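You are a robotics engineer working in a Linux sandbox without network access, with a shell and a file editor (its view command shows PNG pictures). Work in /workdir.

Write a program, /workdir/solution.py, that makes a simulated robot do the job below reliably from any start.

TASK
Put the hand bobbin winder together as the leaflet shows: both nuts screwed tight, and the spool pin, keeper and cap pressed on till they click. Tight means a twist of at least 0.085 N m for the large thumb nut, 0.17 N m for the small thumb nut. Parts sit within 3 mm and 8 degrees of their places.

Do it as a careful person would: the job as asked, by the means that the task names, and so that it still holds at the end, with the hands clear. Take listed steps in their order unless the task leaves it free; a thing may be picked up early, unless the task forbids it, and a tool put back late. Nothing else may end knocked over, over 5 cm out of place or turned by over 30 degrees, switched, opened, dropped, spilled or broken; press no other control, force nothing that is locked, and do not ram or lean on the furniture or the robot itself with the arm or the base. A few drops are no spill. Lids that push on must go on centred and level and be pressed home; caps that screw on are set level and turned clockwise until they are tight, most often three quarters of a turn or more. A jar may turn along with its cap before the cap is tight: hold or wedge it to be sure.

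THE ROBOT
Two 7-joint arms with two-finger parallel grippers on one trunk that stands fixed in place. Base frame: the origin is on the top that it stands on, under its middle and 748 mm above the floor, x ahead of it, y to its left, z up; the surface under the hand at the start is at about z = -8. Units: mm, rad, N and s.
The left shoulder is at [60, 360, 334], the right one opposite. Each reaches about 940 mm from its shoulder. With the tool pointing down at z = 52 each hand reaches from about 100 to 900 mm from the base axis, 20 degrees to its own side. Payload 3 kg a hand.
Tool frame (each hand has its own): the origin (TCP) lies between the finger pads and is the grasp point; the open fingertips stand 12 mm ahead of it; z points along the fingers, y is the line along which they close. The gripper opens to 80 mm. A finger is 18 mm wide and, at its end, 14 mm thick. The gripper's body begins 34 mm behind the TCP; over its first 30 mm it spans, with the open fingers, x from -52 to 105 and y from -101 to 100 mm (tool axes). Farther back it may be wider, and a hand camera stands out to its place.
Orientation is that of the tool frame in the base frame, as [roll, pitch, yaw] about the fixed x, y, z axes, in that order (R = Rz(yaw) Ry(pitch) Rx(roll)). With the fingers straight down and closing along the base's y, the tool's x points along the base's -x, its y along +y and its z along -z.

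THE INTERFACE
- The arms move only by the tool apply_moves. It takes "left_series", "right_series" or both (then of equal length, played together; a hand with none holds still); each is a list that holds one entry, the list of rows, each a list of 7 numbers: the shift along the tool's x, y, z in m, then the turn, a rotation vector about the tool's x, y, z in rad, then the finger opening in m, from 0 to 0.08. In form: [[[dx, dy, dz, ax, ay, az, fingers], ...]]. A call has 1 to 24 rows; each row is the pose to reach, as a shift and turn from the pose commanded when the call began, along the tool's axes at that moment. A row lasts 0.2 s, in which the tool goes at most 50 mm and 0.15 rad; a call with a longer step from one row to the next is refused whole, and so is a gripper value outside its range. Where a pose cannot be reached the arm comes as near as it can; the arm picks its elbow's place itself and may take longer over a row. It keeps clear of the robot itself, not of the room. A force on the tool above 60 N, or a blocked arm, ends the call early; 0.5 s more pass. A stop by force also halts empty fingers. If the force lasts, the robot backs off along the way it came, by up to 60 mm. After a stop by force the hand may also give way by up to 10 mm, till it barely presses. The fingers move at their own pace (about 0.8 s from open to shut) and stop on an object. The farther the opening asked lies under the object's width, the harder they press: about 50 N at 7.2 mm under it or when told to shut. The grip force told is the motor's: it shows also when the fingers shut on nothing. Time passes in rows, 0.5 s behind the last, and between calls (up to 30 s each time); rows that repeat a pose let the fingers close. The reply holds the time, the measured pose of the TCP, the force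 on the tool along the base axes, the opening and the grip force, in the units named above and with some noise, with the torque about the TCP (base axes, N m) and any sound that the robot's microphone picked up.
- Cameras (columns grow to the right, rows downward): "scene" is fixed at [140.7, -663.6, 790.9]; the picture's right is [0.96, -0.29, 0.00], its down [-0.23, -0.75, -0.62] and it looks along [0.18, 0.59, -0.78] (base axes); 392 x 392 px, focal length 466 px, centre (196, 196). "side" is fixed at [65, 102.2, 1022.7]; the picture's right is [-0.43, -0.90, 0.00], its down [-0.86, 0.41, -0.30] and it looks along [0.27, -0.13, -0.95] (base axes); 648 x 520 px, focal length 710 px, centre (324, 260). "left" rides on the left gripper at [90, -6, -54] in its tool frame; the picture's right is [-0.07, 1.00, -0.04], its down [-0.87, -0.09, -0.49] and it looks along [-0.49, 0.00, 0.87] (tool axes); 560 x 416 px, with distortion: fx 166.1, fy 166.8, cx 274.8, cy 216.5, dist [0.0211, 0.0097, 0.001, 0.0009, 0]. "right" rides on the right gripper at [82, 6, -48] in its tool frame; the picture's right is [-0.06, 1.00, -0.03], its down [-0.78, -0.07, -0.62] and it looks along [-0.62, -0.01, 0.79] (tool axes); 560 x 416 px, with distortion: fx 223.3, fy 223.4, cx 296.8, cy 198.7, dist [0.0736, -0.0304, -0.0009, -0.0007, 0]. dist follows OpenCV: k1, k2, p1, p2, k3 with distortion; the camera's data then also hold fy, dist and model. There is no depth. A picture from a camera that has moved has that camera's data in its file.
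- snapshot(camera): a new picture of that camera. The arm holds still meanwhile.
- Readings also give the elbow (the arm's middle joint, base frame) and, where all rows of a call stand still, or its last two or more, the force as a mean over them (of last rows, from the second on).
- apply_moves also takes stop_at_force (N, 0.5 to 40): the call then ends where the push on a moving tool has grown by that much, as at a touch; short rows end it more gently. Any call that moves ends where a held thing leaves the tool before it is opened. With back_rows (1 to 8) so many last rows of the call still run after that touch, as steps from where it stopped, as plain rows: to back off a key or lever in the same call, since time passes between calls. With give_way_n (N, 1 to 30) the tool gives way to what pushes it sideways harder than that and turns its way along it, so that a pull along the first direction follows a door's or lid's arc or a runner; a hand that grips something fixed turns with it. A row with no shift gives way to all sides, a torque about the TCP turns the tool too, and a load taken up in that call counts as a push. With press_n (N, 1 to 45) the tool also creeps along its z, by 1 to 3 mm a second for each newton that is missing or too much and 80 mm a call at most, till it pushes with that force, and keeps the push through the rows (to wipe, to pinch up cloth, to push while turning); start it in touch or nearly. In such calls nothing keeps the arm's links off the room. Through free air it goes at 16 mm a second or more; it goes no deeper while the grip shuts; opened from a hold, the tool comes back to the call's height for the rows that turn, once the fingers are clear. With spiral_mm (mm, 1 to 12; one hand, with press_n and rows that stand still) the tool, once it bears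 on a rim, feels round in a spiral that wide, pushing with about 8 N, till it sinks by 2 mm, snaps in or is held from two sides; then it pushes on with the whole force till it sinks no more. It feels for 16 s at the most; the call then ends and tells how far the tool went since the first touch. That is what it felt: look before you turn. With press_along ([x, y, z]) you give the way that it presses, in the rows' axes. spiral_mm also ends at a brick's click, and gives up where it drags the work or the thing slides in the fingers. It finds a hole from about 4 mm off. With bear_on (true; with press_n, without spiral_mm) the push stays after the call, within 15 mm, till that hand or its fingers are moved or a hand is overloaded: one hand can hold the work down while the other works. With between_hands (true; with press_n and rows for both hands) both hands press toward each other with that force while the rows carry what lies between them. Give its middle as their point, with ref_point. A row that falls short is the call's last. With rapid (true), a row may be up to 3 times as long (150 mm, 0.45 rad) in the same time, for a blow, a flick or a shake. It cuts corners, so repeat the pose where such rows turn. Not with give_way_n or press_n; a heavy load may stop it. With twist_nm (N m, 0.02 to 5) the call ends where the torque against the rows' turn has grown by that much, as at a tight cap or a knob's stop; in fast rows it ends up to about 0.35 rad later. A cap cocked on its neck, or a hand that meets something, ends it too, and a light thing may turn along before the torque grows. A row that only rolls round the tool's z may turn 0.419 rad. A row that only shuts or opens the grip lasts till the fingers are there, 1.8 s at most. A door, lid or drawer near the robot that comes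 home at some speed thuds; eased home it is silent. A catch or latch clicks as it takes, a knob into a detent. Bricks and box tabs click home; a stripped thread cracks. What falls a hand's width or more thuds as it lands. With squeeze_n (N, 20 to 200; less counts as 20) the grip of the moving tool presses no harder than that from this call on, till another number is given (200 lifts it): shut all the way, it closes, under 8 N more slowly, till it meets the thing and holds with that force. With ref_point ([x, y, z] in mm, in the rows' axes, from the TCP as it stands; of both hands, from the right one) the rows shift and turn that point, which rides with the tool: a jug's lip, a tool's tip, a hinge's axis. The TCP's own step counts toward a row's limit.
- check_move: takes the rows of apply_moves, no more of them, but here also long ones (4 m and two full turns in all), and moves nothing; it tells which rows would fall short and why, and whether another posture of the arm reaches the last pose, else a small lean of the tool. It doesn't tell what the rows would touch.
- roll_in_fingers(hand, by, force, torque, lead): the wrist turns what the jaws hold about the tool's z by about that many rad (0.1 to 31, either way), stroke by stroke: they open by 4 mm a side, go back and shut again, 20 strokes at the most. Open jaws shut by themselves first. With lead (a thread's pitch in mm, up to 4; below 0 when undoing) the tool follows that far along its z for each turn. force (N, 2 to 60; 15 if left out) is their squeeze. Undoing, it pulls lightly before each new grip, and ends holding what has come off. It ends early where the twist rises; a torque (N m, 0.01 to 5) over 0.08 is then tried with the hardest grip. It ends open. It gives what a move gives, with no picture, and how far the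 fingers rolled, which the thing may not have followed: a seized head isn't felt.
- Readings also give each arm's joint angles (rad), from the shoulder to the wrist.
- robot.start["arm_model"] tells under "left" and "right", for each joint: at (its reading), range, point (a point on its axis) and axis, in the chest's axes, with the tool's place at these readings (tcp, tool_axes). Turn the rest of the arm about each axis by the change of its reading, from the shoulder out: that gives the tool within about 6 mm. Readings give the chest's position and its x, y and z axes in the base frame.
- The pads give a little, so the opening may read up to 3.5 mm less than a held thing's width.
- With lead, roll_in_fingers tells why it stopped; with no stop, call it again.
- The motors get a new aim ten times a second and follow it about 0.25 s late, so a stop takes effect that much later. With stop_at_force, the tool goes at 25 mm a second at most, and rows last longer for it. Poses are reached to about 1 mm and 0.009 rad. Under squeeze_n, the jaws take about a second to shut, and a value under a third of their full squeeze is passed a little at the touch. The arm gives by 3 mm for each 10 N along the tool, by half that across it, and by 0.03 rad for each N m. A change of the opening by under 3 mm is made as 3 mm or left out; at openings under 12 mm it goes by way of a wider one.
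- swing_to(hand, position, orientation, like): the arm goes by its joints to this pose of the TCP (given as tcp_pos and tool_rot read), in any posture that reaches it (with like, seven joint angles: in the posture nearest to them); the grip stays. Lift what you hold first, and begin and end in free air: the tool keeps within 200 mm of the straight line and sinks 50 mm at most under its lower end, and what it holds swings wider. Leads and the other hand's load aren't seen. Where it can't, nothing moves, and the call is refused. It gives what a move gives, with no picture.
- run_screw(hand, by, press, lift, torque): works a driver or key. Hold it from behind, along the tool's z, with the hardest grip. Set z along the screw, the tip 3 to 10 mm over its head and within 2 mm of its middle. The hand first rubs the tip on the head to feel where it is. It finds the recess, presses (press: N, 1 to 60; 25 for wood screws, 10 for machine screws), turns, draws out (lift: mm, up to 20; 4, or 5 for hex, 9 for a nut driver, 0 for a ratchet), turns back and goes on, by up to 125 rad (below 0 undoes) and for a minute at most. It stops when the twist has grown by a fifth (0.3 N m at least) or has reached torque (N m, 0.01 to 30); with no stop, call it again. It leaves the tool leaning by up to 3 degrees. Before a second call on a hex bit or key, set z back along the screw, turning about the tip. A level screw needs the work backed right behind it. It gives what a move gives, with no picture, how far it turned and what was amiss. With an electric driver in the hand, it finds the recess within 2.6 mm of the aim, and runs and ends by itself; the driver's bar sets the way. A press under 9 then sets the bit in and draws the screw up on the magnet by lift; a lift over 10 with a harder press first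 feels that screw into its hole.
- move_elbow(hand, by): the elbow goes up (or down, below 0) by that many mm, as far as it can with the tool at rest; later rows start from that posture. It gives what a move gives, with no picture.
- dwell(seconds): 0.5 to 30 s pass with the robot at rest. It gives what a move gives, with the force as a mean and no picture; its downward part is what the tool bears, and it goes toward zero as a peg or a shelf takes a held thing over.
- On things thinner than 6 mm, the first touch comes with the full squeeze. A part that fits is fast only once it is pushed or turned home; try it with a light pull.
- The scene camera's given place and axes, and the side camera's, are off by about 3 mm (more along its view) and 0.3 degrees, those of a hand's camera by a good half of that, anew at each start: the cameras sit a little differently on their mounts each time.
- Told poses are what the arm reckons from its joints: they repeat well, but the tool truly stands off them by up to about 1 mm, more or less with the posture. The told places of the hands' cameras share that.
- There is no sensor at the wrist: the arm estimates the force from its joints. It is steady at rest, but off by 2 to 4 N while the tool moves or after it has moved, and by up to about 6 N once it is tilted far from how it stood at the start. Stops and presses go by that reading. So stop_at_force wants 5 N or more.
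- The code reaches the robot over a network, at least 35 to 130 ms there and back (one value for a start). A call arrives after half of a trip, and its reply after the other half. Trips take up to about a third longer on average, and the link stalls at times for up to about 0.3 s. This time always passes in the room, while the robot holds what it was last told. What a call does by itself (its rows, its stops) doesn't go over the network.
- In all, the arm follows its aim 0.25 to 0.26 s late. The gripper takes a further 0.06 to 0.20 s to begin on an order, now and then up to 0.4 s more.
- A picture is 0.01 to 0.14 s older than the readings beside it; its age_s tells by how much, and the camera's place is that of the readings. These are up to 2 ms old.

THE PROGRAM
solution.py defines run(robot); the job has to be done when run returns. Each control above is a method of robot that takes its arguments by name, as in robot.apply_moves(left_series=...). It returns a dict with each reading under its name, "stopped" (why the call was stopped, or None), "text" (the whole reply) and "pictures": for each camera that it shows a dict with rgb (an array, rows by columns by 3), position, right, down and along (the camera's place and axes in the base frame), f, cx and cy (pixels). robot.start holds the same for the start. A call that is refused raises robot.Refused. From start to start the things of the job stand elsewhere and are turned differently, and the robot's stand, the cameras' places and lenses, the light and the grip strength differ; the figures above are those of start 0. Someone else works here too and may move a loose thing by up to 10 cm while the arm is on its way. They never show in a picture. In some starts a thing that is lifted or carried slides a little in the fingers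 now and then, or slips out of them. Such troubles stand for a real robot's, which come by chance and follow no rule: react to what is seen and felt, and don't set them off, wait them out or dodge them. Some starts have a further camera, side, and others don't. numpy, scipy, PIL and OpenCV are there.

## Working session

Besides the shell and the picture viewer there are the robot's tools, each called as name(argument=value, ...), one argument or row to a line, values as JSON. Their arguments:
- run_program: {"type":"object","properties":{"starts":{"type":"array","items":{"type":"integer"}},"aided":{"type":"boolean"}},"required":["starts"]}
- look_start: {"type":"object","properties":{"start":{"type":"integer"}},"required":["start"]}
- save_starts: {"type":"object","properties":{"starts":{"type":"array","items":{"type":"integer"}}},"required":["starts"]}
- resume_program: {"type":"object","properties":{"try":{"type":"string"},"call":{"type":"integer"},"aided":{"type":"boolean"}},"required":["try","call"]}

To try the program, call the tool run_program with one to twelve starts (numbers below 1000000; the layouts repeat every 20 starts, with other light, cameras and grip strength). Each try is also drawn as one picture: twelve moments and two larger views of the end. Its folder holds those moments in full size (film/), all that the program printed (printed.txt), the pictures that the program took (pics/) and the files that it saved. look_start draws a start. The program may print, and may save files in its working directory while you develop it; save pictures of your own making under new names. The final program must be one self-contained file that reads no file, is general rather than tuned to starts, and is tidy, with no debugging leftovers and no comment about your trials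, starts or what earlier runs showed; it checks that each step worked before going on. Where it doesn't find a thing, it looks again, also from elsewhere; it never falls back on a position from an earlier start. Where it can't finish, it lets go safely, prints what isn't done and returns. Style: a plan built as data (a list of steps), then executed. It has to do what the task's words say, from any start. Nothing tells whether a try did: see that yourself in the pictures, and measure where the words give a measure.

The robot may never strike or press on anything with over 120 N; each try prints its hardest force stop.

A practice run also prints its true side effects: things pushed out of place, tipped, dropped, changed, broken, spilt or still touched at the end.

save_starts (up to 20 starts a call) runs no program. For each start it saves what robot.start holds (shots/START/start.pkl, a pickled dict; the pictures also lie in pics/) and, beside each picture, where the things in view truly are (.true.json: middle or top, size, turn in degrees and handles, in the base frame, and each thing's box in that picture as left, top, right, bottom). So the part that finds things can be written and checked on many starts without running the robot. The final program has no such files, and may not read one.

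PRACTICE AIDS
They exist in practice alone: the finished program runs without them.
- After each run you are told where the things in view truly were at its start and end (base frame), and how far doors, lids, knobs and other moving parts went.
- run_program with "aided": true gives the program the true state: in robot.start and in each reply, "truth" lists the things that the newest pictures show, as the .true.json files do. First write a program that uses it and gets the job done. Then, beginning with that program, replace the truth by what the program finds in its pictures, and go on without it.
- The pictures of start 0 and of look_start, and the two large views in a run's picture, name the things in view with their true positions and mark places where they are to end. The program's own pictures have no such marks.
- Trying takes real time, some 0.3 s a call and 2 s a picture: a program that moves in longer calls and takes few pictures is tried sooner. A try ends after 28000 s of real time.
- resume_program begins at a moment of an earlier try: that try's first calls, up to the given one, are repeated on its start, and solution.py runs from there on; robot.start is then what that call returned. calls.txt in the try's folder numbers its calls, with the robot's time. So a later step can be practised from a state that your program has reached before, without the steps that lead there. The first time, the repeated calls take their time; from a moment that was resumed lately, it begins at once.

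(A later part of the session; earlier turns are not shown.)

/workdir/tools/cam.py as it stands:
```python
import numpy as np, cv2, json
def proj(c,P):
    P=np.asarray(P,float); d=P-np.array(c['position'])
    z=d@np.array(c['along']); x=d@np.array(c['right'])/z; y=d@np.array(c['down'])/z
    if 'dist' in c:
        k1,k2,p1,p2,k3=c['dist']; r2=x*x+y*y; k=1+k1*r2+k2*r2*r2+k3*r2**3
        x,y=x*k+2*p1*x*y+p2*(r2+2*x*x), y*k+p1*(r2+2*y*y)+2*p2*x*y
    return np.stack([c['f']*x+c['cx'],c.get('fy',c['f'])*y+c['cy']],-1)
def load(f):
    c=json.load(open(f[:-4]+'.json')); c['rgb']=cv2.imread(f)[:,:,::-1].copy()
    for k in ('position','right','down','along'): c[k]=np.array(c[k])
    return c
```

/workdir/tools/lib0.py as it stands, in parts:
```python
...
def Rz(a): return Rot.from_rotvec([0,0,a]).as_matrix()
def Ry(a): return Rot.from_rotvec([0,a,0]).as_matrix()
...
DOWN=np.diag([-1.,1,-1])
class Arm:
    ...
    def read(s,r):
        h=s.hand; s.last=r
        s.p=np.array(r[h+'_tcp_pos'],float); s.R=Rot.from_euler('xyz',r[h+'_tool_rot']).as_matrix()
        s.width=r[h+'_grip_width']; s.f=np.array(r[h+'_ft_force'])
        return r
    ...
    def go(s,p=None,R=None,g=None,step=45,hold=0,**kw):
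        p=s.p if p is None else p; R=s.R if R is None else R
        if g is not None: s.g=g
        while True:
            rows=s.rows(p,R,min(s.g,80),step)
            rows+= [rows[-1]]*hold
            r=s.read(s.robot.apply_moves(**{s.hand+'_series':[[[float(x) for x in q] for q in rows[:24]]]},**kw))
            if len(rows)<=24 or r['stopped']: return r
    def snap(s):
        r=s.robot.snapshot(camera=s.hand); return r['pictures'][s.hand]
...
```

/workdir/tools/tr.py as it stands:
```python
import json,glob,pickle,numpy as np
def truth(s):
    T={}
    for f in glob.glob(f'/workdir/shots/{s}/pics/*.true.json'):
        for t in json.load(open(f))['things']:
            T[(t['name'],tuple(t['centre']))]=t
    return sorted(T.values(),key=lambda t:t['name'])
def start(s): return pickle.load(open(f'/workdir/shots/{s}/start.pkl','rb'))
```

View /workdir/v/a.png

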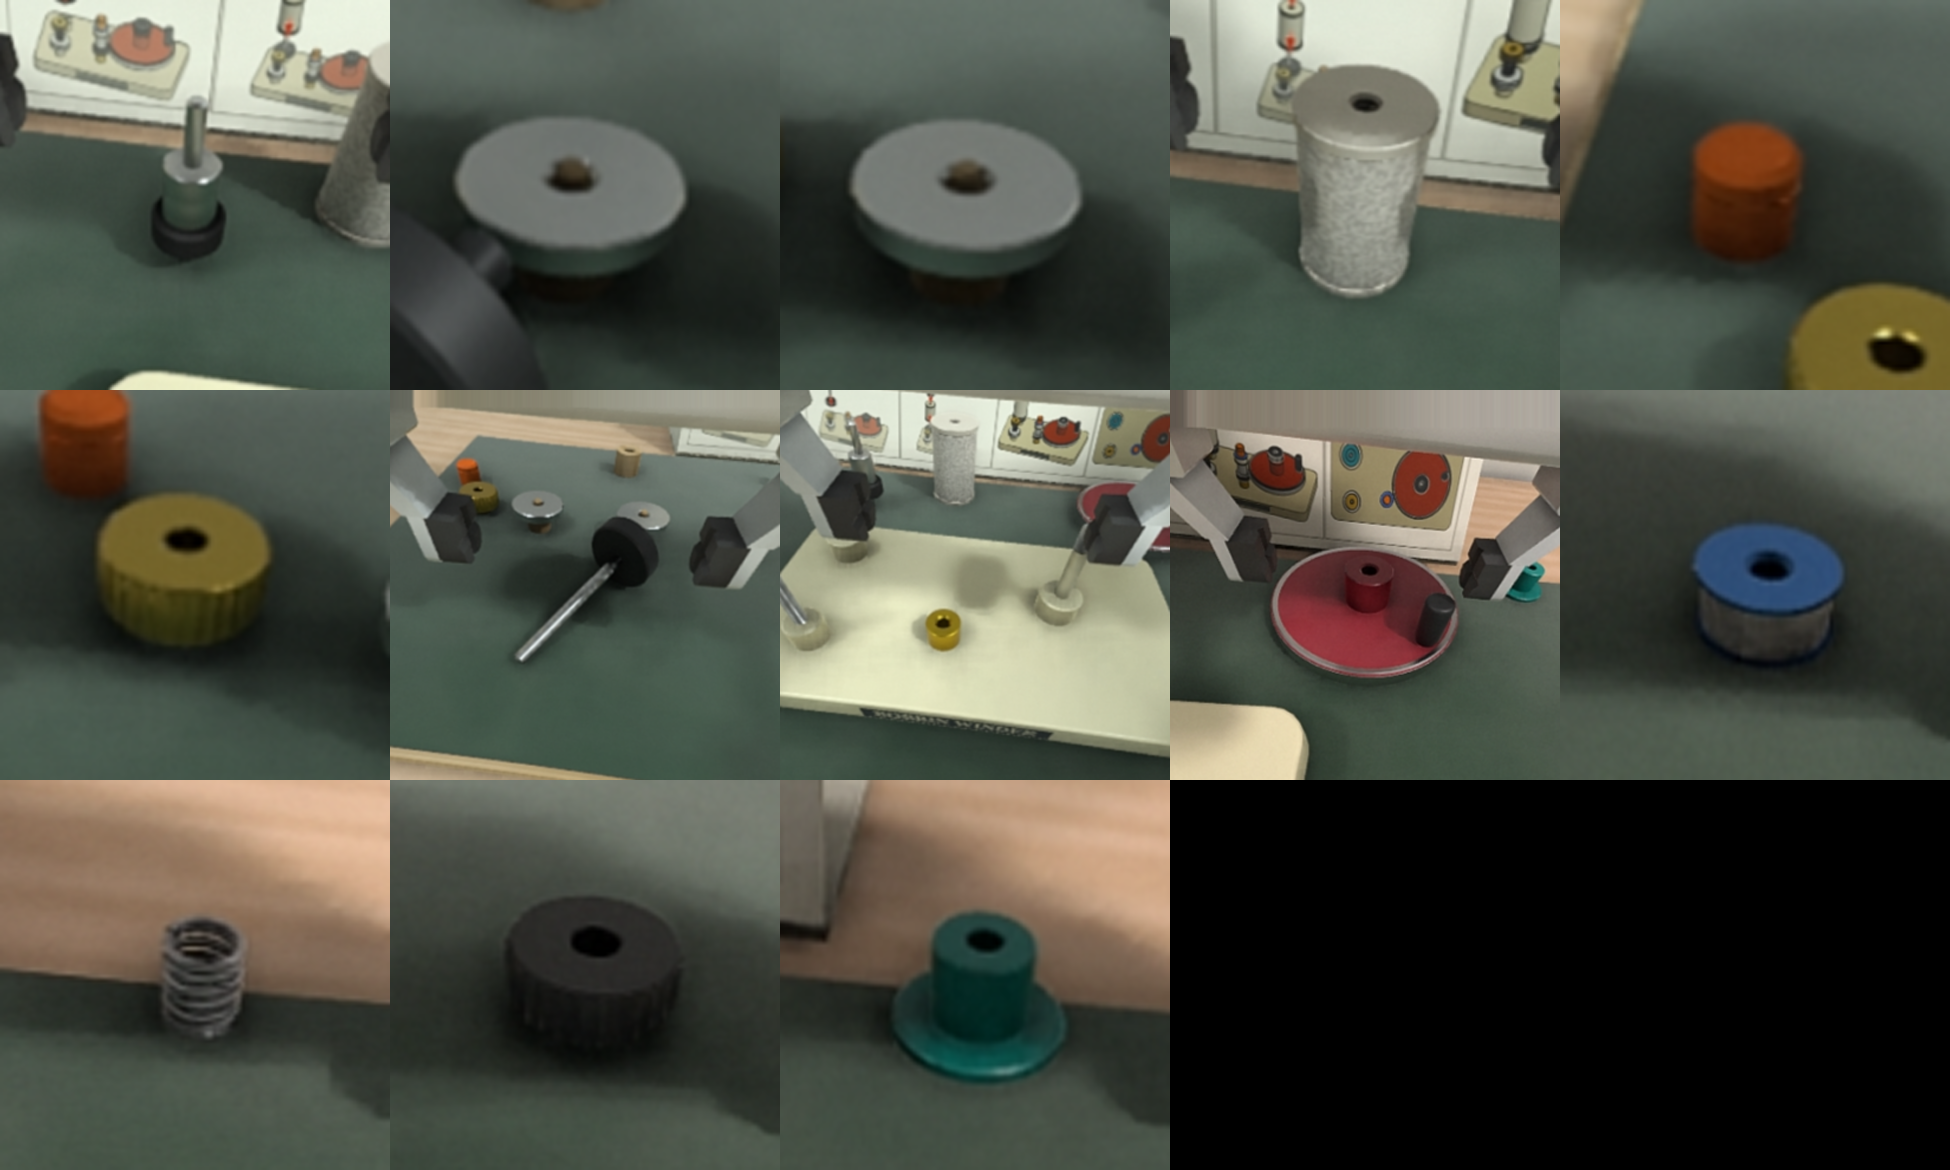

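View /workdir/runs/003_start4/film.png

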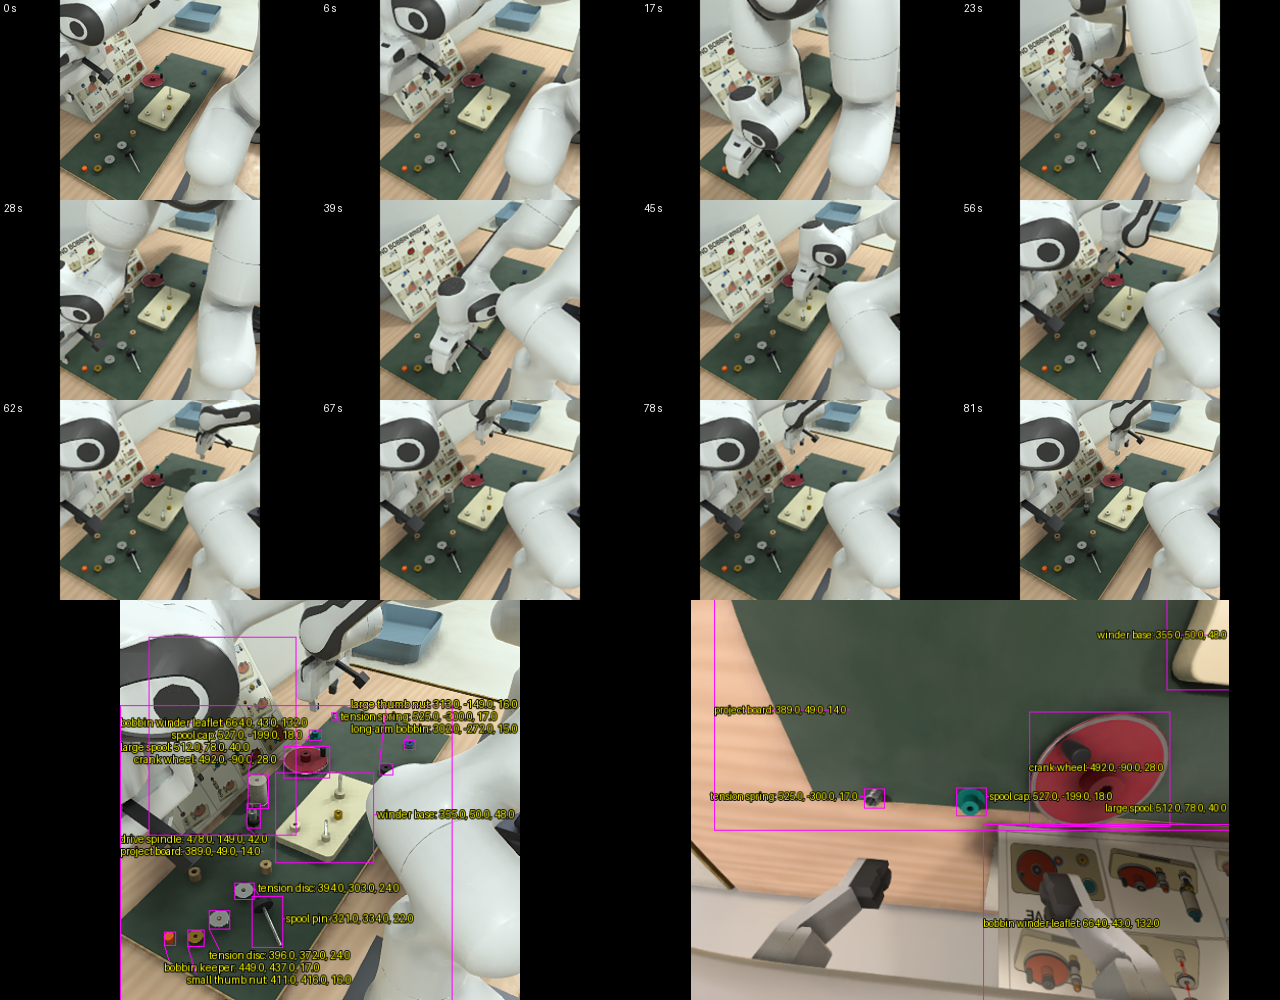

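```bash
cd /workdir
cat > tools/e3.py <<'E'
def run(robot):
    T={t['name']:t for t in robot.start['truth']}
    L=Arm(robot,'left'); Rr=Arm(robot,'right')
    out=[]
    b=np.array(T['winder base']['centre'])
    for a,o,sg in ((L,Rr,-1),(Rr,L,1)):
        o.go([o.p[0],o.p[1],330]); o.go([350,sg*520,330],DOWN)
        a.go([400,a.p[1],330],DOWN)
        a.go([b[0],b[1],200],DOWN)
        if a is L:
            S=a.hand+'_series'
            for d in ([.02,0,0],[0,0,0],[0,0,0],[-.02,0,0],[0,0,0],[.0003,0,0],[.0003,0,0],[.0003,0,0],[-.0003,0,0],[-.0003,0,0],[-.0003,0,0],[0,.0005,0],[0,.0005,0],[0,-.0005,0],[0,-.0005,0],[0,0,.04],[0,0,0],[0,0,.01],[0,0,-.05],[0,0,0]):
                r=a.read(robot.apply_moves(**{S:[[d+[0,0,0,.08]]]})); print(d,r['time'],a.p,r['left_tool_rot'],a.f)
        for yaw in (0,-60,-120,0,60,120):
            for z in (115,190):
                R=Rz(np.radians(yaw))@DOWN
                p=np.array([b[0],b[1]+20,z])-R[:,0]*(30 if z<150 else 0)
                r=a.go(p,R,hold=2); print(yaw,z,a.p-p,r['stopped'],r[a.hand+'_joint angles'])
                c=a.snap(); out.append((a.hand,a.p,a.R,a.width,c))
        a.go([b[0],b[1],200],DOWN)
        for tilt in (25,-25):
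            R=Ry(np.radians(tilt))@DOWN
            a.go([b[0],b[1],140],R,hold=2); out.append((a.hand,a.p,a.R,a.width,a.snap()))
        a.go([b[0]-120,b[1]-10,130],DOWN)
        for g in (80,50,25,0):
            r=a.go(g=g,hold=3); out.append((a.hand,a.p,a.R,a.width,a.snap())); print(a.width,r[a.hand+'_finger_force'])
        a.go(g=80)
    print(robot.snapshot(camera='scene')['text'])
    pickle.dump(out,open('cal.pkl','wb'))
E
cat tools/lib0.py tools/e3.py > solution.py
```

```text
(no output)
```

run_program(
  starts=[24],
  aided=true,
)

```text
start 24: the program ran to its end; ended at 121 s after 107 calls; force stops 0; side effects: none; picture: runs/004_start24/film.png
truly, at the start (base frame, mm): crank wheel middle [492.0, -90.0, 28.0], turned -133.0 degrees; drive spindle middle [478.0, 149.0, 42.0], turned 17.0 degrees; long-arm bobbin middle [302.0, -272.0, 15.0], turned 26.0 degrees; tension disc middle [395.0, 303.0, 24.0], turned -98.0 degrees; tension disc middle [396.0, 372.0, 24.0], turned -91.0 degrees; tension spring middle [525.0, -300.0, 17.0], turned 72.0 degrees; large spool middle [512.0, 78.0, 40.0], turned 179.0 degrees; large thumb nut middle [313.0, -149.0, 16.0], turned -14.0 degrees; bobbin keeper middle [449.0, 437.0, 17.0], turned 13.0 degrees; small thumb nut middle [411.0, 416.0, 16.0], turned 30.0 degrees; spool pin middle [327.0, 337.0, 22.0], turned 148.0 degrees; spool cap middle [527.0, -199.0, 18.0], turned -155.0 degrees; bobbin winder leaflet middle [664.0, 43.0, 132.0], turned -91.0 degrees; project board middle [389.0, 49.0, 14.0], turned -91.0 degrees; winder base middle [355.0, 49.0, 48.0], turned -91.0 degrees
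truly, at the end (base frame, mm): crank wheel middle [492.0, -90.0, 28.0], turned -133.0 degrees; drive spindle middle [478.0, 149.0, 42.0], turned 17.0 degrees; long-arm bobbin middle [302.0, -272.0, 15.0], turned 26.0 degrees; tension disc middle [395.0, 303.0, 24.0], turned -98.0 degrees; tension disc middle [396.0, 372.0, 24.0], turned -91.0 degrees; tension spring middle [525.0, -300.0, 17.0], turned 72.0 degrees; large spool middle [512.0, 78.0, 40.0], turned 179.0 degrees; large thumb nut middle [313.0, -149.0, 16.0], turned -14.0 degrees; bobbin keeper middle [449.0, 437.0, 17.0], turned 13.0 degrees; small thumb nut middle [411.0, 416.0, 16.0], turned 30.0 degrees; spool pin middle [327.0, 337.0, 22.0], turned 148.0 degrees; spool cap middle [527.0, -199.0, 18.0], turned -155.0 degrees; winder base middle [355.0, 49.0, 48.0], turned -91.0 degrees; project board middle [389.0, 49.0, 14.0], turned -91.0 degrees; bobbin winder leaflet middle [664.0, 43.0, 132.0], turned -91.0 degrees
4, -0.002, -3.138] [ 0.3 -0.2 -1.6]
[0, 0, 0] 21.7 [353.8  49.6 159.5] [-3.141, 0.0, -3.14] [-0.2 -0.4 -1.8]
[0, 0, 0.01] 22.4 [354.   49.4 149.6] [-3.141, 0.0, -3.14] [ 0.6 -1.5  0.4]
[0, 0, -0.05] 23.3 [353.8  49.1 200.4] [3.14, 0.0, -3.141] [ 0.8 -0.7 -1.6]
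[0, 0, 0] 24.1 [353.8  49.2 200.1] [3.14, -0.002, -3.141] [ 0.8 -0.3 -1.7]
0 115 [0.3 0.3 0. ] None [-0.058, 0.155, 0.745, 2.604, -0.251, 0.438, 0.909]
0 190 [ 0.1  0.  -0.9] None [-0.026, -0.218, 0.838, 2.66, 0.271, 0.644, 0.583]
-60 115 [-0.4         0.08076211  0.6       ] None [-0.031, 0.18, 0.782, 2.581, -0.281, 0.45, -0.054]
-60 190 [ 0.1  0.1 -0.9] None [-0.049, -0.223, 0.862, 2.66, 0.283, 0.648, -0.478]
-120 115 [-0.2        -0.21923789 -0.1       ] None [-0.016, 0.122, 0.822, 2.651, -0.239, 0.415, -1.066]
-120 190 [ 0.6  0.5 -0.2] None [-0.028, -0.215, 0.836, 2.653, 0.271, 0.656, -1.517]
0 115 [ 0.2 -0.5  0.7] None [-0.152, 0.169, 0.833, 2.604, -0.298, 0.44, 0.946]
0 190 [-0.5  0.  -0.3] None [-0.122, -0.248, 0.941, 2.656, 0.328, 0.658, 0.541]
60 115 [0.         0.41923789 0.        ] None [-0.387, 0.103, 1.049, 2.698, -0.225, 0.405, 1.911]
60 190 [0.  0.4 0.9] None [-0.204, -0.283, 1.028, 2.653, 0.396, 0.675, 1.539]
120 115 [ 0.1        -0.88076211 -0.7       ] None [-0.717, -0.7, 1.67, 2.674, 1.141, 0.775, 2.077]
120 190 [-0.1  0.6  0.5] None [-0.639, -1.03, 1.429, 2.564, 1.148, 1.197, 2.073]
79.9 0.0
50.0 0.0
25.1 0.1
0.0 47.6
0 115 [ 0.   0.6 -0.5] None [0.632, 0.344, 0.279, 2.262, -0.18, 0.555, 1.042]
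0 190 [ 0.1 -0.2  0.5] None [0.625, 0.133, 0.342, 2.314, -0.07, 0.703, 1.021]
-60 115 [-0.3         0.28076211 -0.1       ] None [0.726, 0.269, 0.18, 2.368, -0.098, 0.515, 2.035]
-60 190 [ 0.2 -0.9 -0.1] None [0.745, 0.129, 0.222, 2.314, -0.042, 0.703, 2.04]
-120 115 [ 3.          6.68076211 15.9       ] None [2.344, 0.944, -1.379, 2.311, 1.185, 1.035, 2.075]
-120 190 [-11.8 -19.7 -59.3] None [2.342, 0.942, -1.377, 2.311, 1.183, 1.033, 2.073]
0 115 [ 0.  -0.1 -0.2] None [2.053, 0.752, -1.131, 2.192, 0.969, 0.852, 0.286]
0 190 [-0.7  0.6  0.3] None [2.323, 0.649, -1.395, 2.257, 0.82, 0.941, 0.41]
60 115 [0.3        0.11923789 0.2       ] None [1.953, 0.632, -0.976, 2.168, 0.791, 0.757, -0.604]
60 190 [-0.2 -0.3  0.2] None [2.231, 0.435, -1.274, 2.283, 0.585, 0.815, -0.489]
120 115 [0.         0.01923789 0.3       ] None [1.88, 0.48, -0.831, 2.253, 0.607, 0.634, -1.494]
120 190 [ 0.6  0.6 -0.8] None [2.03, 0.276, -1.065, 2.295, 0.363, 0.749, -1.386]
79.9 0.1
50.0 0.1
25.1 0.1
0.0 47.6
taken
```

```bash
cd /workdir; head -45 runs/004*/printed.txt
```

```text
[0.02, 0, 0] 9.2 [334.7  49.5 199.2] [-3.141, 0.0, -3.138] [ 0.7  0.2 -0.9]
[0, 0, 0] 9.9 [334.9  49.4 199.3] [-3.141, 0.0, -3.14] [ 0.8  0.2 -1. ]
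[0, 0, 0] 10.7 [334.9  49.4 199.3] [-3.141, 0.0, -3.14] [ 0.7  0.2 -1. ]
[-0.02, 0, 0] 11.5 [353.8  49.7 199.5] [-3.141, -0.002, -3.14] [ 0.  -1.2 -1.7]
[0, 0, 0] 12.3 [353.9  50.1 199.6] [-3.141, 0.0, -3.14] [-0.8 -1.5 -1.9]
[0.0003, 0, 0] 13.1 [353.9  50.1 199.6] [-3.141, 0.0, -3.14] [-0.7 -1.5 -1.8]
[0.0003, 0, 0] 13.8 [353.1  49.3 199.4] [-3.141, 0.0, -3.14] [-0.8 -1.  -1.8]
[0.0003, 0, 0] 14.6 [353.1  49.4 199.5] [-3.141, 0.0, -3.14] [-0.7 -1.1 -1.7]
[-0.0003, 0, 0] 15.4 [353.1  49.4 199.5] [-3.141, 0.0, -3.14] [-0.8 -0.9 -1.9]
[-0.0003, 0, 0] 16.2 [353.1  49.4 199.5] [-3.141, 0.0, -3.14] [-0.6 -1.  -1.9]
[-0.0003, 0, 0] 17.0 [354.2  50.1 199.7] [-3.141, 0.0, -3.14] [-1.   0.2 -1.7]
[0, 0.0005, 0] 17.8 [354.1  50.1 199.6] [-3.141, 0.0, -3.14] [-1.   0.1 -1.8]
[0, 0.0005, 0] 18.5 [354.1  50.1 199.7] [-3.141, 0.0, -3.14] [-1.   0.  -1.8]
[0, -0.0005, 0] 19.3 [354.1  50.1 199.6] [-3.141, 0.0, -3.14] [-0.8  0.1 -1.9]
[0, -0.0005, 0] 20.1 [354.1  50.1 199.6] [-3.141, 0.0, -3.14] [-0.9  0.1 -1.9]
[0, 0, 0.04] 20.9 [353.3  49.5 159.4] [3.14, -0.002, -3.138] [ 0.3 -0.2 -1.6]
[0, 0, 0] 21.7 [353.8  49.6 159.5] [-3.141, 0.0, -3.14] [-0.2 -0.4 -1.8]
[0, 0, 0.01] 22.4 [354.   49.4 149.6] [-3.141, 0.0, -3.14] [ 0.6 -1.5  0.4]
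[0, 0, -0.05] 23.3 [353.8  49.1 200.4] [3.14, 0.0, -3.141] [ 0.8 -0.7 -1.6]
[0, 0, 0] 24.1 [353.8  49.2 200.1] [3.14, -0.002, -3.141] [ 0.8 -0.3 -1.7]
0 115 [0.3 0.3 0. ] None [-0.058, 0.155, 0.745, 2.604, -0.251, 0.438, 0.909]
0 190 [ 0.1  0.  -0.9] None [-0.026, -0.218, 0.838, 2.66, 0.271, 0.644, 0.583]
-60 115 [-0.4         0.08076211  0.6       ] None [-0.031, 0.18, 0.782, 2.581, -0.281, 0.45, -0.054]
-60 190 [ 0.1  0.1 -0.9] None [-0.049, -0.223, 0.862, 2.66, 0.283, 0.648, -0.478]
-120 115 [-0.2        -0.21923789 -0.1       ] None [-0.016, 0.122, 0.822, 2.651, -0.239, 0.415, -1.066]
-120 190 [ 0.6  0.5 -0.2] None [-0.028, -0.215, 0.836, 2.653, 0.271, 0.656, -1.517]
0 115 [ 0.2 -0.5  0.7] None [-0.152, 0.169, 0.833, 2.604, -0.298, 0.44, 0.946]
0 190 [-0.5  0.  -0.3] None [-0.122, -0.248, 0.941, 2.656, 0.328, 0.658, 0.541]
60 115 [0.         0.41923789 0.        ] None [-0.387, 0.103, 1.049, 2.698, -0.225, 0.405, 1.911]
60 190 [0.  0.4 0.9] None [-0.204, -0.283, 1.028, 2.653, 0.396, 0.675, 1.539]
120 115 [ 0.1        -0.88076211 -0.7       ] None [-0.717, -0.7, 1.67, 2.674, 1.141, 0.775, 2.077]
120 190 [-0.1  0.6  0.5] None [-0.639, -1.03, 1.429, 2.564, 1.148, 1.197, 2.073]
79.9 0.0
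50.0 0.0
25.1 0.1
0.0 47.6
0 115 [ 0.   0.6 -0.5] None [0.632, 0.344, 0.279, 2.262, -0.18, 0.555, 1.042]
0 190 [ 0.1 -0.2  0.5] None [0.625, 0.133, 0.342, 2.314, -0.07, 0.703, 1.021]
-60 115 [-0.3         0.28076211 -0.1       ] None [0.726, 0.269, 0.18, 2.368, -0.098, 0.515, 2.035]
-60 190 [ 0.2 -0.9 -0.1] None [0.745, 0.129, 0.222, 2.314, -0.042, 0.703, 2.04]
-120 115 [ 3.          6.68076211 15.9       ] None [2.344, 0.944, -1.379, 2.311, 1.185, 1.035, 2.075]
-120 190 [-11.8 -19.7 -59.3] None [2.342, 0.942, -1.377, 2.311, 1.183, 1.033, 2.073]
0 115 [ 0.  -0.1 -0.2] None [2.053, 0.752, -1.131, 2.192, 0.969, 0.852, 0.286]
0 190 [-0.7  0.6  0.3] None [2.323, 0.649, -1.395, 2.257, 0.82, 0.941, 0.41]
60 115 [0.3        0.11923789 0.2       ] None [1.953, 0.632, -0.976, 2.168, 0.791, 0.757, -0.604]
```

```bash
cd /workdir; python3 -c "
import sys; sys.path.insert(0,'tools')
from cam import *; import pickle
D=pickle.load(open('runs/004_start24/cal.pkl','rb'))
print(len(D),D[0][4]['f'],D[-1][4]['f'])
I=[cv2.resize(D[i][4]['rgb'],None,fx=1.7,fy=1.7,interpolation=cv2.INTER_CUBIC) for i in (0,2,14,17)]
cv2.imwrite('v/a.png',np.vstack([np.hstack(I[:2]),np.hstack(I[2:])])[:,:,::-1])
"
```

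```text
36 236.9 194.1
```

View /workdir/v/a.png

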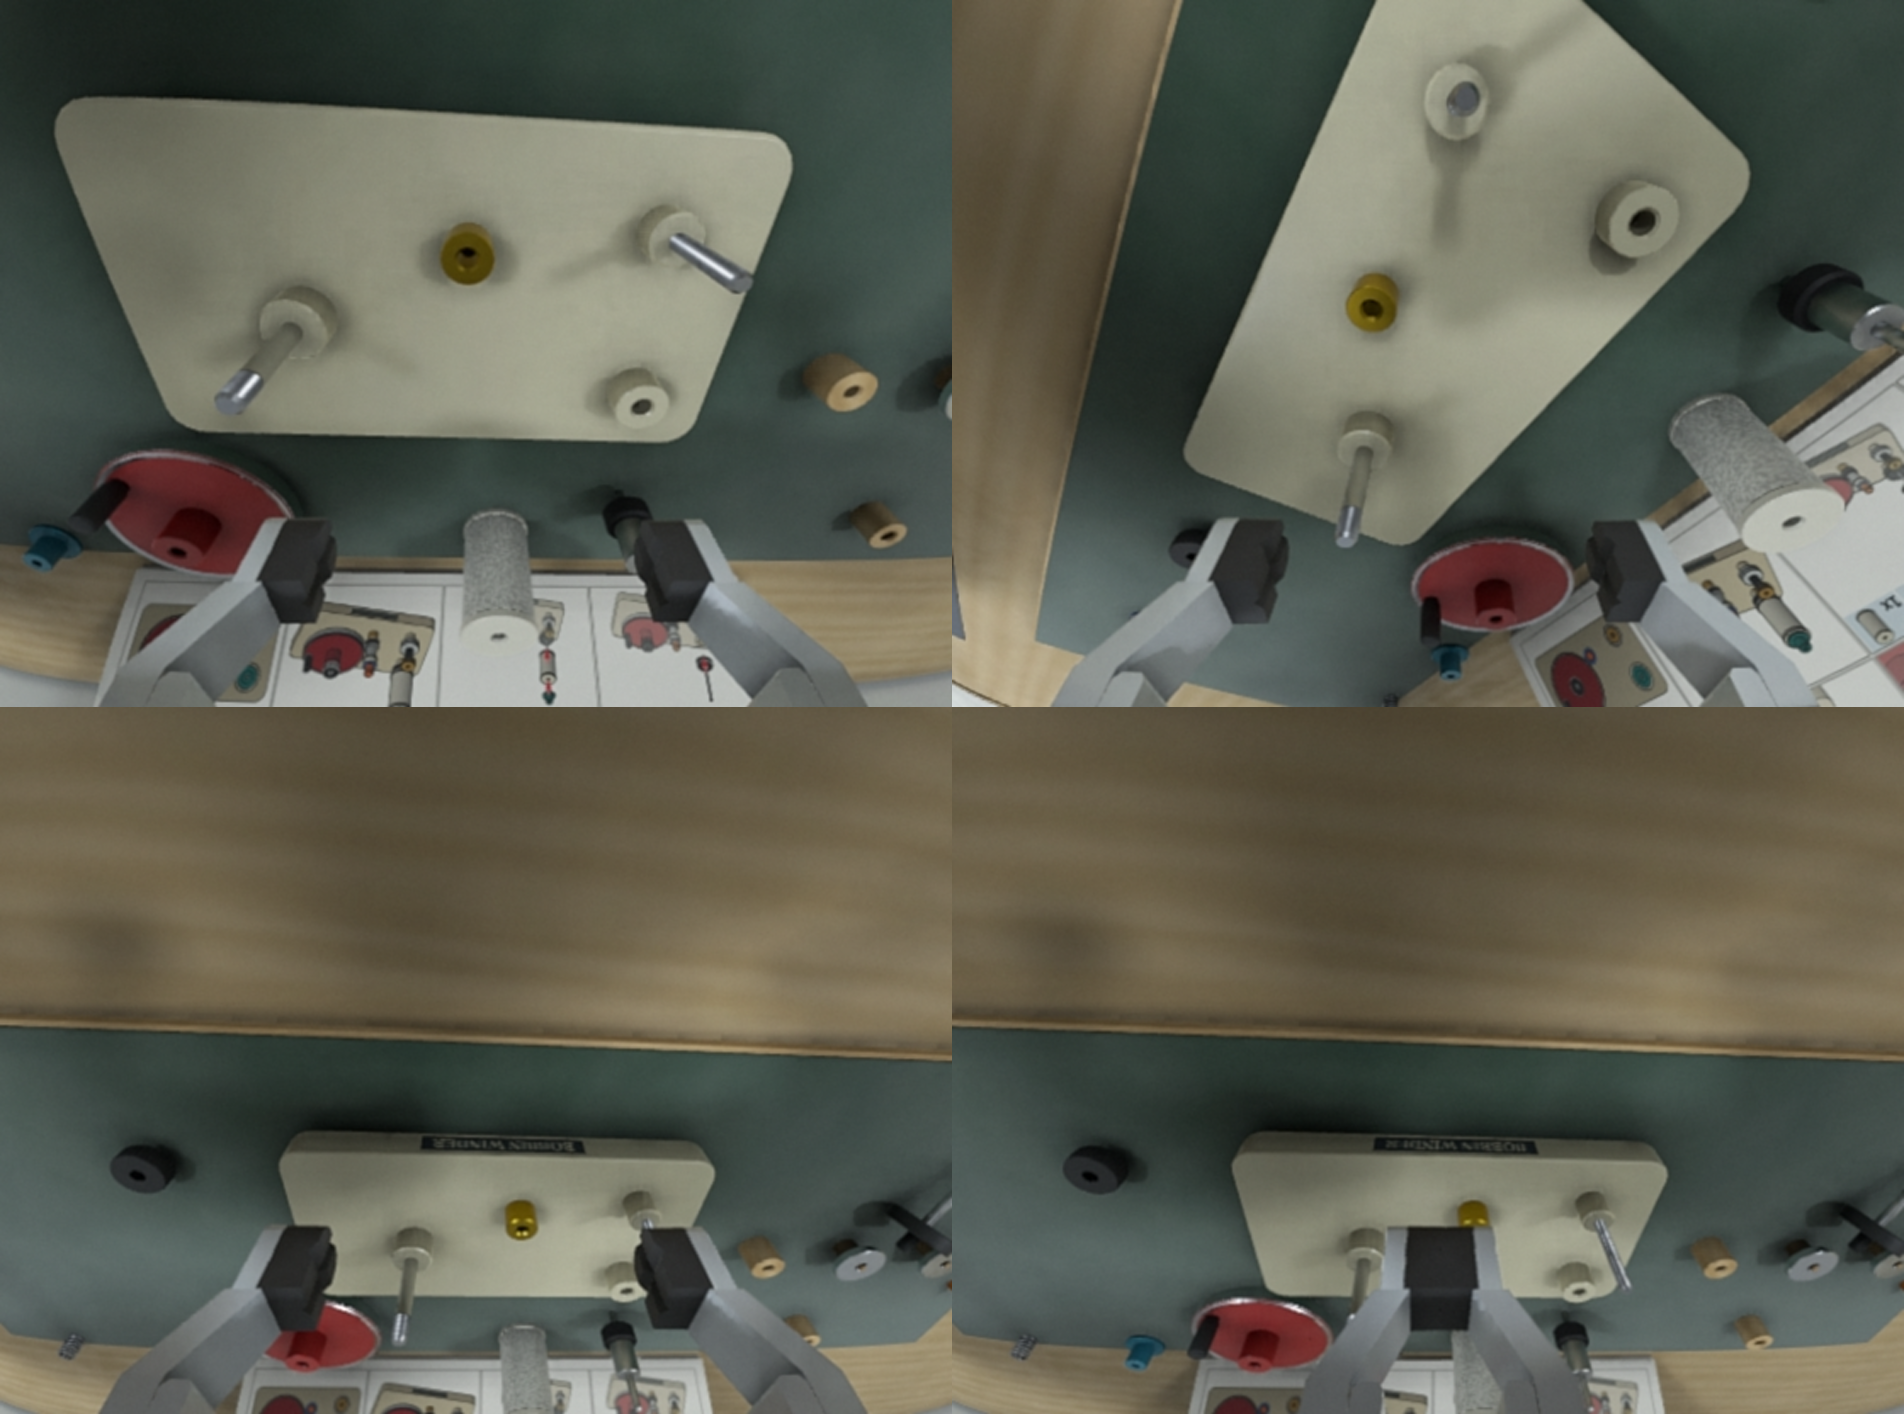

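```bash
cd /workdir; mkdir -p src; cat > tools/vis0.py <<'E'
import numpy as np, cv2, pickle
from scipy.spatial.transform import Rotation as Rot
from scipy.optimize import least_squares
def Rz(a): return Rot.from_rotvec([0,0,a]).as_matrix()
def unit(v): return v/np.maximum(np.linalg.norm(v,axis=-1,keepdims=True),1e-9)
class View:
    def __init__(s,c,tcp=None,R=None,width=80,hand=None):
        s.rgb=c['rgb']; s.pos=np.array(c['position'],float)
        A=np.array([c['right'],c['down'],c['along']]).T; u,_,vt=np.linalg.svd(A); s.axes=u@vt
        s.f=np.array([c['f'],c.get('fy',c['f'])]); s.c=np.array([c['cx'],c['cy']]); s.dist=np.array(c.get('dist',[0]*5),float)
        s.tcp,s.R,s.width,s.hand=tcp,R,width,hand
        s.pos0,s.axes0=s.pos.copy(),s.axes.copy()
        s.img=s.rgb.astype(np.float32)
    def correct(s,e):
        s.pos=s.pos0+s.R@e[:3]; s.axes=s.axes0@Rot.from_rotvec(e[3:6]/100).as_matrix()
    def project(s,P):
        d=(P-s.pos)@s.axes; z=np.maximum(d[...,2],1e-3); x=d[...,0]/z; y=d[...,1]/z
        k1,k2,p1,p2,k3=s.dist; r2=np.minimum(x*x+y*y,4.); k=1+k1*r2+k2*r2*r2+k3*r2**3
        return np.stack([x*k+2*p1*x*y+p2*(r2+2*x*x), y*k+p1*(r2+2*y*y)+2*p2*x*y],-1)*s.f+s.c
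    def ray(s,uv):
        K=np.array([[s.f[0],0,s.c[0]],[0,s.f[1],s.c[1]],[0,0,1]])
        q=cv2.undistortPoints(np.array(uv,float).reshape(-1,1,2),K,s.dist).reshape(-1,2)
        return unit(np.c_[q,np.ones(len(q))]@s.axes.T)
    def sample(s,uv):
        uv=uv.astype(np.float32)
        return cv2.remap(s.img,uv[...,0],uv[...,1],cv2.INTER_CUBIC,borderMode=cv2.BORDER_REPLICATE)
    def behind_hand(s,P):
        o=s.R.T@(s.pos-s.tcp); Q=(P-s.tcp)@s.R; w=s.width/2; hid=np.zeros(len(P),bool)
        boxes=[([-33,-104,-110],[33,104,-33])]
        for sg in (1,-1):
            for (x,y0,y1,z0,z1) in ((10.5,-1,17,-8,13.5),(11.5,3,24,-20,-8),(12.5,8,30,-36,-20)):
                y=sorted([sg*(w+y0),sg*(w+y1)]); boxes.append(([-x,y[0],z0],[x,y[1],z1]))
        d=Q-o; d[np.abs(d)<1e-9]=1e-9
        for lo,hi in boxes:
            a=(np.array(lo)-o)/d; b=(np.array(hi)-o)/d
            t0=np.minimum(a,b).max(1); t1=np.maximum(a,b).min(1); hid|=(t0<t1)&(t0<1)&(t1>0)
        return hid
def tri(obs):
    A=np.zeros((3,3)); b=np.zeros(3)
    for v,uv in obs:
        d=v.ray(uv)[0]; M=np.eye(3)-np.outer(d,d); A+=M; b+=M@v.pos
    return np.linalg.solve(A,b)
def blocked(eye,P,cyls,skip=None):
    "cyls rows: x,y,r,z0,z1 (upright, local frame)"
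    hid=np.zeros(len(P),bool); d=eye-P
    for i,(x,y,r,z0,z1) in enumerate(cyls):
        if z1<=z0: continue
        r=r-0.15; o=P[:,:2]-[x,y]; a=(d[:,:2]**2).sum(1)+1e-12; b=(o*d[:,:2]).sum(1); c=(o*o).sum(1)-r*r
        D=b*b-a*c; q=np.sqrt(np.maximum(D,0)); dz=np.where(np.abs(d[:,2])<1e-9,1e-9,d[:,2])
        u=(z0+0.05-P[:,2])/dz; w=(z1-0.05-P[:,2])/dz
        t0=np.maximum((-b-q)/a,np.minimum(u,w)); t1=np.minimum((-b+q)/a,np.maximum(u,w))
        hid|=(D>0)&(t0<t1)&(t1>0)&(t0<1)
    return hid
def cyl_pts(cyls,S):
    C=cyls[S[:,0].astype(int)]; a=S[:,1]; t=S[:,2]
    P=np.c_[C[:,0]+C[:,2]*np.cos(a),C[:,1]+C[:,2]*np.sin(a),C[:,3]+t*(C[:,4]-C[:,3])]
    T=np.where(S[:,3:4]>0,[[0,0,1.]],np.c_[-np.sin(a),np.cos(a),0*a])
    return P,T
def cyl_samples(cyls,eye,step):
    S=[]
    for i,(x,y,r,z0,z1) in enumerate(cyls):
        n=max(12,int(2*np.pi*r/step)); a=np.arange(n)*2*np.pi/n
        for t in ((0,1) if z1>z0 else (1,)): S+=[(i,q,t,0) for q in a]
        e=eye[:2]-[x,y]; D=np.linalg.norm(e)
        if D>r and z1>z0:
            m=max(1,int((z1-z0)/step*D/np.linalg.norm(eye-[x,y,z1])))
            for sg in (1,-1): S+=[(i,np.arctan2(e[1],e[0])+sg*np.arccos(r/D),(k+.5)/m,1) for k in range(m)]
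    S=np.array(S,float); P,T=cyl_pts(cyls,S)
    return S[~blocked(eye,P,cyls)]
def find_edges(v,P,T,rng):
    q=v.project(P); t=unit(v.project(P+0.2*T)-q); n=np.c_[-t[:,1],t[:,0]]
    h,w=v.rgb.shape[:2]
    ok=(q[:,0]>3)&(q[:,0]<w-4)&(q[:,1]>3)&(q[:,1]<h-4)&~v.behind_hand(P)&(unit(P-v.pos)@v.axes[:,2]>0.45)
    k=np.arange(-rng-1.5,rng+1.51,0.5)
    G=q[:,None]+k[None,:,None]*n[:,None]
    I=sum(v.sample(G+o*t[:,None]) for o in (-1,0,1))/3
    g=np.linalg.norm(I[:,2:]-I[:,:-2],axis=-1)/(I.mean((1,2))[:,None]+40); k=k[1:-1]
    pk=(g[:,1:-1]>=g[:,:-2])&(g[:,1:-1]>g[:,2:])
    sc=np.where(pk,np.sqrt(g[:,1:-1])*np.exp(-0.5*(k[1:-1]/rng*1.2)**2),0); j=sc.argmax(1)+1; i=np.arange(len(q))
    a,b,c=g[i,j-1],g[i,j],g[i,j+1]
    off=k[j]+0.25*(a-c)/np.minimum(a-2*b+c,-1e-9)
    wt=np.clip((b-0.03)/0.12,0,1)*ok*(sc.max(1)>0)
    off=np.where(wt>0,off,0)
    return q+off[:,None]*n,n,wt,ok
def plate_samples(step=4):
    S=[(0,k,t) for k in range(4) for t in np.linspace(-1,1,50 if k%2 else 28)]
    S+=[(1,k,t) for k in range(4) for t in np.linspace(0.1,.9,5)]
    return np.array(S)
def plate_pts(hx,hy,rc,z,S):
    P=[];T=[]
    for c,k,t in S:
        if c==0:
            a=k*np.pi/2; n=np.round([np.cos(a),np.sin(a)]); u=np.array([-n[1],n[0]])
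            p=n*[hx,hy]+t*u*[hx-rc,hy-rc]
        else:
            a=(k+t)*np.pi/2; n=np.array([np.cos(a),np.sin(a)]); u=np.array([-n[1],n[0]])
            p=np.sign(n)*[hx-rc,hy-rc]+rc*n
        P.append([*p,z]);T.append([*u,0])
    return np.array(P),np.array(T)
def overlay(v,P,wt=None,pad=15,size=480):
    q=v.project(P); lo=q.min(0)-pad; hi=q.max(0)+pad; k=size/(hi-lo).max(); m=(lo+hi)/2
    M=np.array([[k,0,size/2-k*m[0]],[0,k,size/2-k*m[1]]])
    im=cv2.warpAffine(v.rgb,M,(size,size),flags=cv2.INTER_CUBIC)
    im=(255*(im/255.)**0.75).astype(np.uint8)
    for i,p in enumerate(q*k+M[:,2]):
        cv2.circle(im,(int(round(p[0])),int(round(p[1]))),1,(0,255,0) if wt is None or wt[i]>0.3 else (255,0,0),-1)
    return im[::-1,::-1]
def sheet(ims,n,f='/workdir/v/a.png'):
    ims=list(ims)
    while len(ims)%n: ims.append(ims[0]*0)
    cv2.imwrite(f,np.vstack([np.hstack(ims[i:i+n]) for i in range(0,len(ims),n)])[:,:,::-1])
E
cat > tools/fitbase.py <<'E'
import sys; sys.path.insert(0,'/workdir/tools')
from vis0 import *
np.set_printoptions(precision=2,suppress=True,linewidth=150)
D=pickle.load(open('/workdir/runs/004_start24/cal.pkl','rb'))
V=[View(c,p,R,w,h) for h,p,R,w,c in D]
sc=0.979; o=np.array([355,49.5,9.6]); Rb=Rz(np.radians(-91))
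pts=[((229,403),(394,539)),((294,328),(412,451)),((467,258),(420,308)),((742,283),(513,96)),((677,240),(507,100)),((643,405),(690,220))]
X=[Rb.T@(tri([(V[0],np.array(a)/1.7),(V[2],np.array(b)/1.7)])-o)/sc for a,b in pts]
print(np.array(X))
for hand in ('left','right'):
    W=[v for v in V if v.hand==hand][:15]
    g=dict(wx=X[0][0],wy=X[0][1],wz=X[0][2],wr=4,wbz=X[1][2],wbr=11,bx=X[2][0],by=X[2][1],bz=X[2][2],br=8,bh=3.5,tx=X[3][0],ty=X[3][1],tz=X[3][2],tr=3,tbz=X[4][2],tbr=9,sx=X[5][0],sy=X[5][1],sz=X[5][2],sr=11,sh=4.5,pz=18,hx=120,hy=66,rc=12)
    names=list(g); x=np.r_[o[:2],-91,np.zeros(6),[g[k] for k in names]]
    def model(x):
        g=dict(zip(names,x[9:])); G=type('G',(),g)
        C=np.array([[G.wx,G.wy,G.wr,G.wbz,G.wz],[G.wx,G.wy,G.wbr,G.pz,G.wbz],[G.bx,G.by,G.br,G.pz,G.bz],[G.bx,G.by,G.bh,G.bz,G.bz],[G.tx,G.ty,G.tr,G.tbz,G.tz],[G.tx,G.ty,G.tbr,G.pz,G.tbz],[G.sx,G.sy,G.sr,G.pz,G.sz],[G.sx,G.sy,G.sh,G.sz,G.sz]])
        return C,G,np.array([x[0],x[1],o[2]]),Rz(np.radians(x[2]))
    PS=plate_samples()
    for rng in (8,6,4,3,2,1.5):
        C,G,t,R=model(x); obs=[]
        for v in W:
            v.correct(x[3:9]); S=cyl_samples(C,R.T@(v.pos-t)/sc,2)
            P,T=cyl_pts(C,S); P2,T2=plate_pts(G.hx,G.hy,G.rc,G.pz,PS); P=np.r_[P,P2]*sc@R.T+t; T=np.r_[T,T2]@R.T
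            obs.append((v,S,P,*find_edges(v,P,T,rng)))
        def res(x):
            C,G,t,R=model(x); P2,_=plate_pts(G.hx,G.hy,G.rc,G.pz,PS); out=[]
            for v,S,_,q,n,wt,ok in obs:
                v.correct(x[3:9]); P=np.r_[cyl_pts(C,S)[0],P2]*sc@R.T+t
                out.append(((v.project(P)-q)*n).sum(1)*wt)
            return np.concatenate(out)
        r=least_squares(res,x,loss='cauchy',f_scale=rng/5,max_nfev=8); x=r.x
    print(hand,x[:3],x[3:9],np.median(np.abs(r.fun[r.fun!=0])))
    print({k:round(float(a),2) for k,a in zip(names,x[9:])})
    if hand=='left': sheet([overlay(v,P[ok],wt[ok],size=640) for v,S,P,q,n,wt,ok in obs[0:12:2]],3)
E
python3 tools/fitbase.py
```

```text
[[ 47.11   4.34  76.27]
 [ 46.22   3.51  36.19]
 [-12.89 -23.46  34.93]
 [-78.39 -32.11  72.67]
 [-79.06 -31.79  34.67]
 [-83.29  32.57  35.99]]
left [354.93  49.69 -91.04] [ 2.81 -0.31 -3.66 -0.13  0.04 -0.28] 0.22319194195134096
{'wx': 49.95, 'wy': 4.19, 'wz': 77.06, 'wr': 3.86, 'wbz': 34.57, 'wbr': 11.77, 'bx': -12.14, 'by': -24.91, 'bz': 35.6, 'br': 8.63, 'bh': 3.75, 'tx': -79.99, 'ty': -33.72, 'tz': 72.68, 'tr': 2.87, 'tbz': 34.55, 'tbr': 8.84, 'sx': -85.02, 'sy': 34.12, 'sz': 34.88, 'sr': 10.7, 'sh': 3.9, 'pz': 21.04, 'hx': 119.65, 'hy': 65.78, 'rc': 14.74}
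right [354.29  48.95 -91.15] [-0.03 -0.9  -3.12 -0.14  0.06 -0.04] 0.18332221357446063
{'wx': 49.82, 'wy': 4.12, 'wz': 76.61, 'wr': 3.89, 'wbz': 34.47, 'wbr': 11.84, 'bx': -12.22, 'by': -24.92, 'bz': 35.45, 'br': 8.63, 'bh': 3.99, 'tx': -80.03, 'ty': -33.81, 'tz': 72.45, 'tr': 2.87, 'tbz': 34.19, 'tbr': 8.8, 'sx': -85.03, 'sy': 34.08, 'sz': 34.53, 'sr': 10.73, 'sh': 3.95, 'pz': 20.63, 'hx': 119.5, 'hy': 65.67, 'rc': 14.41}
```

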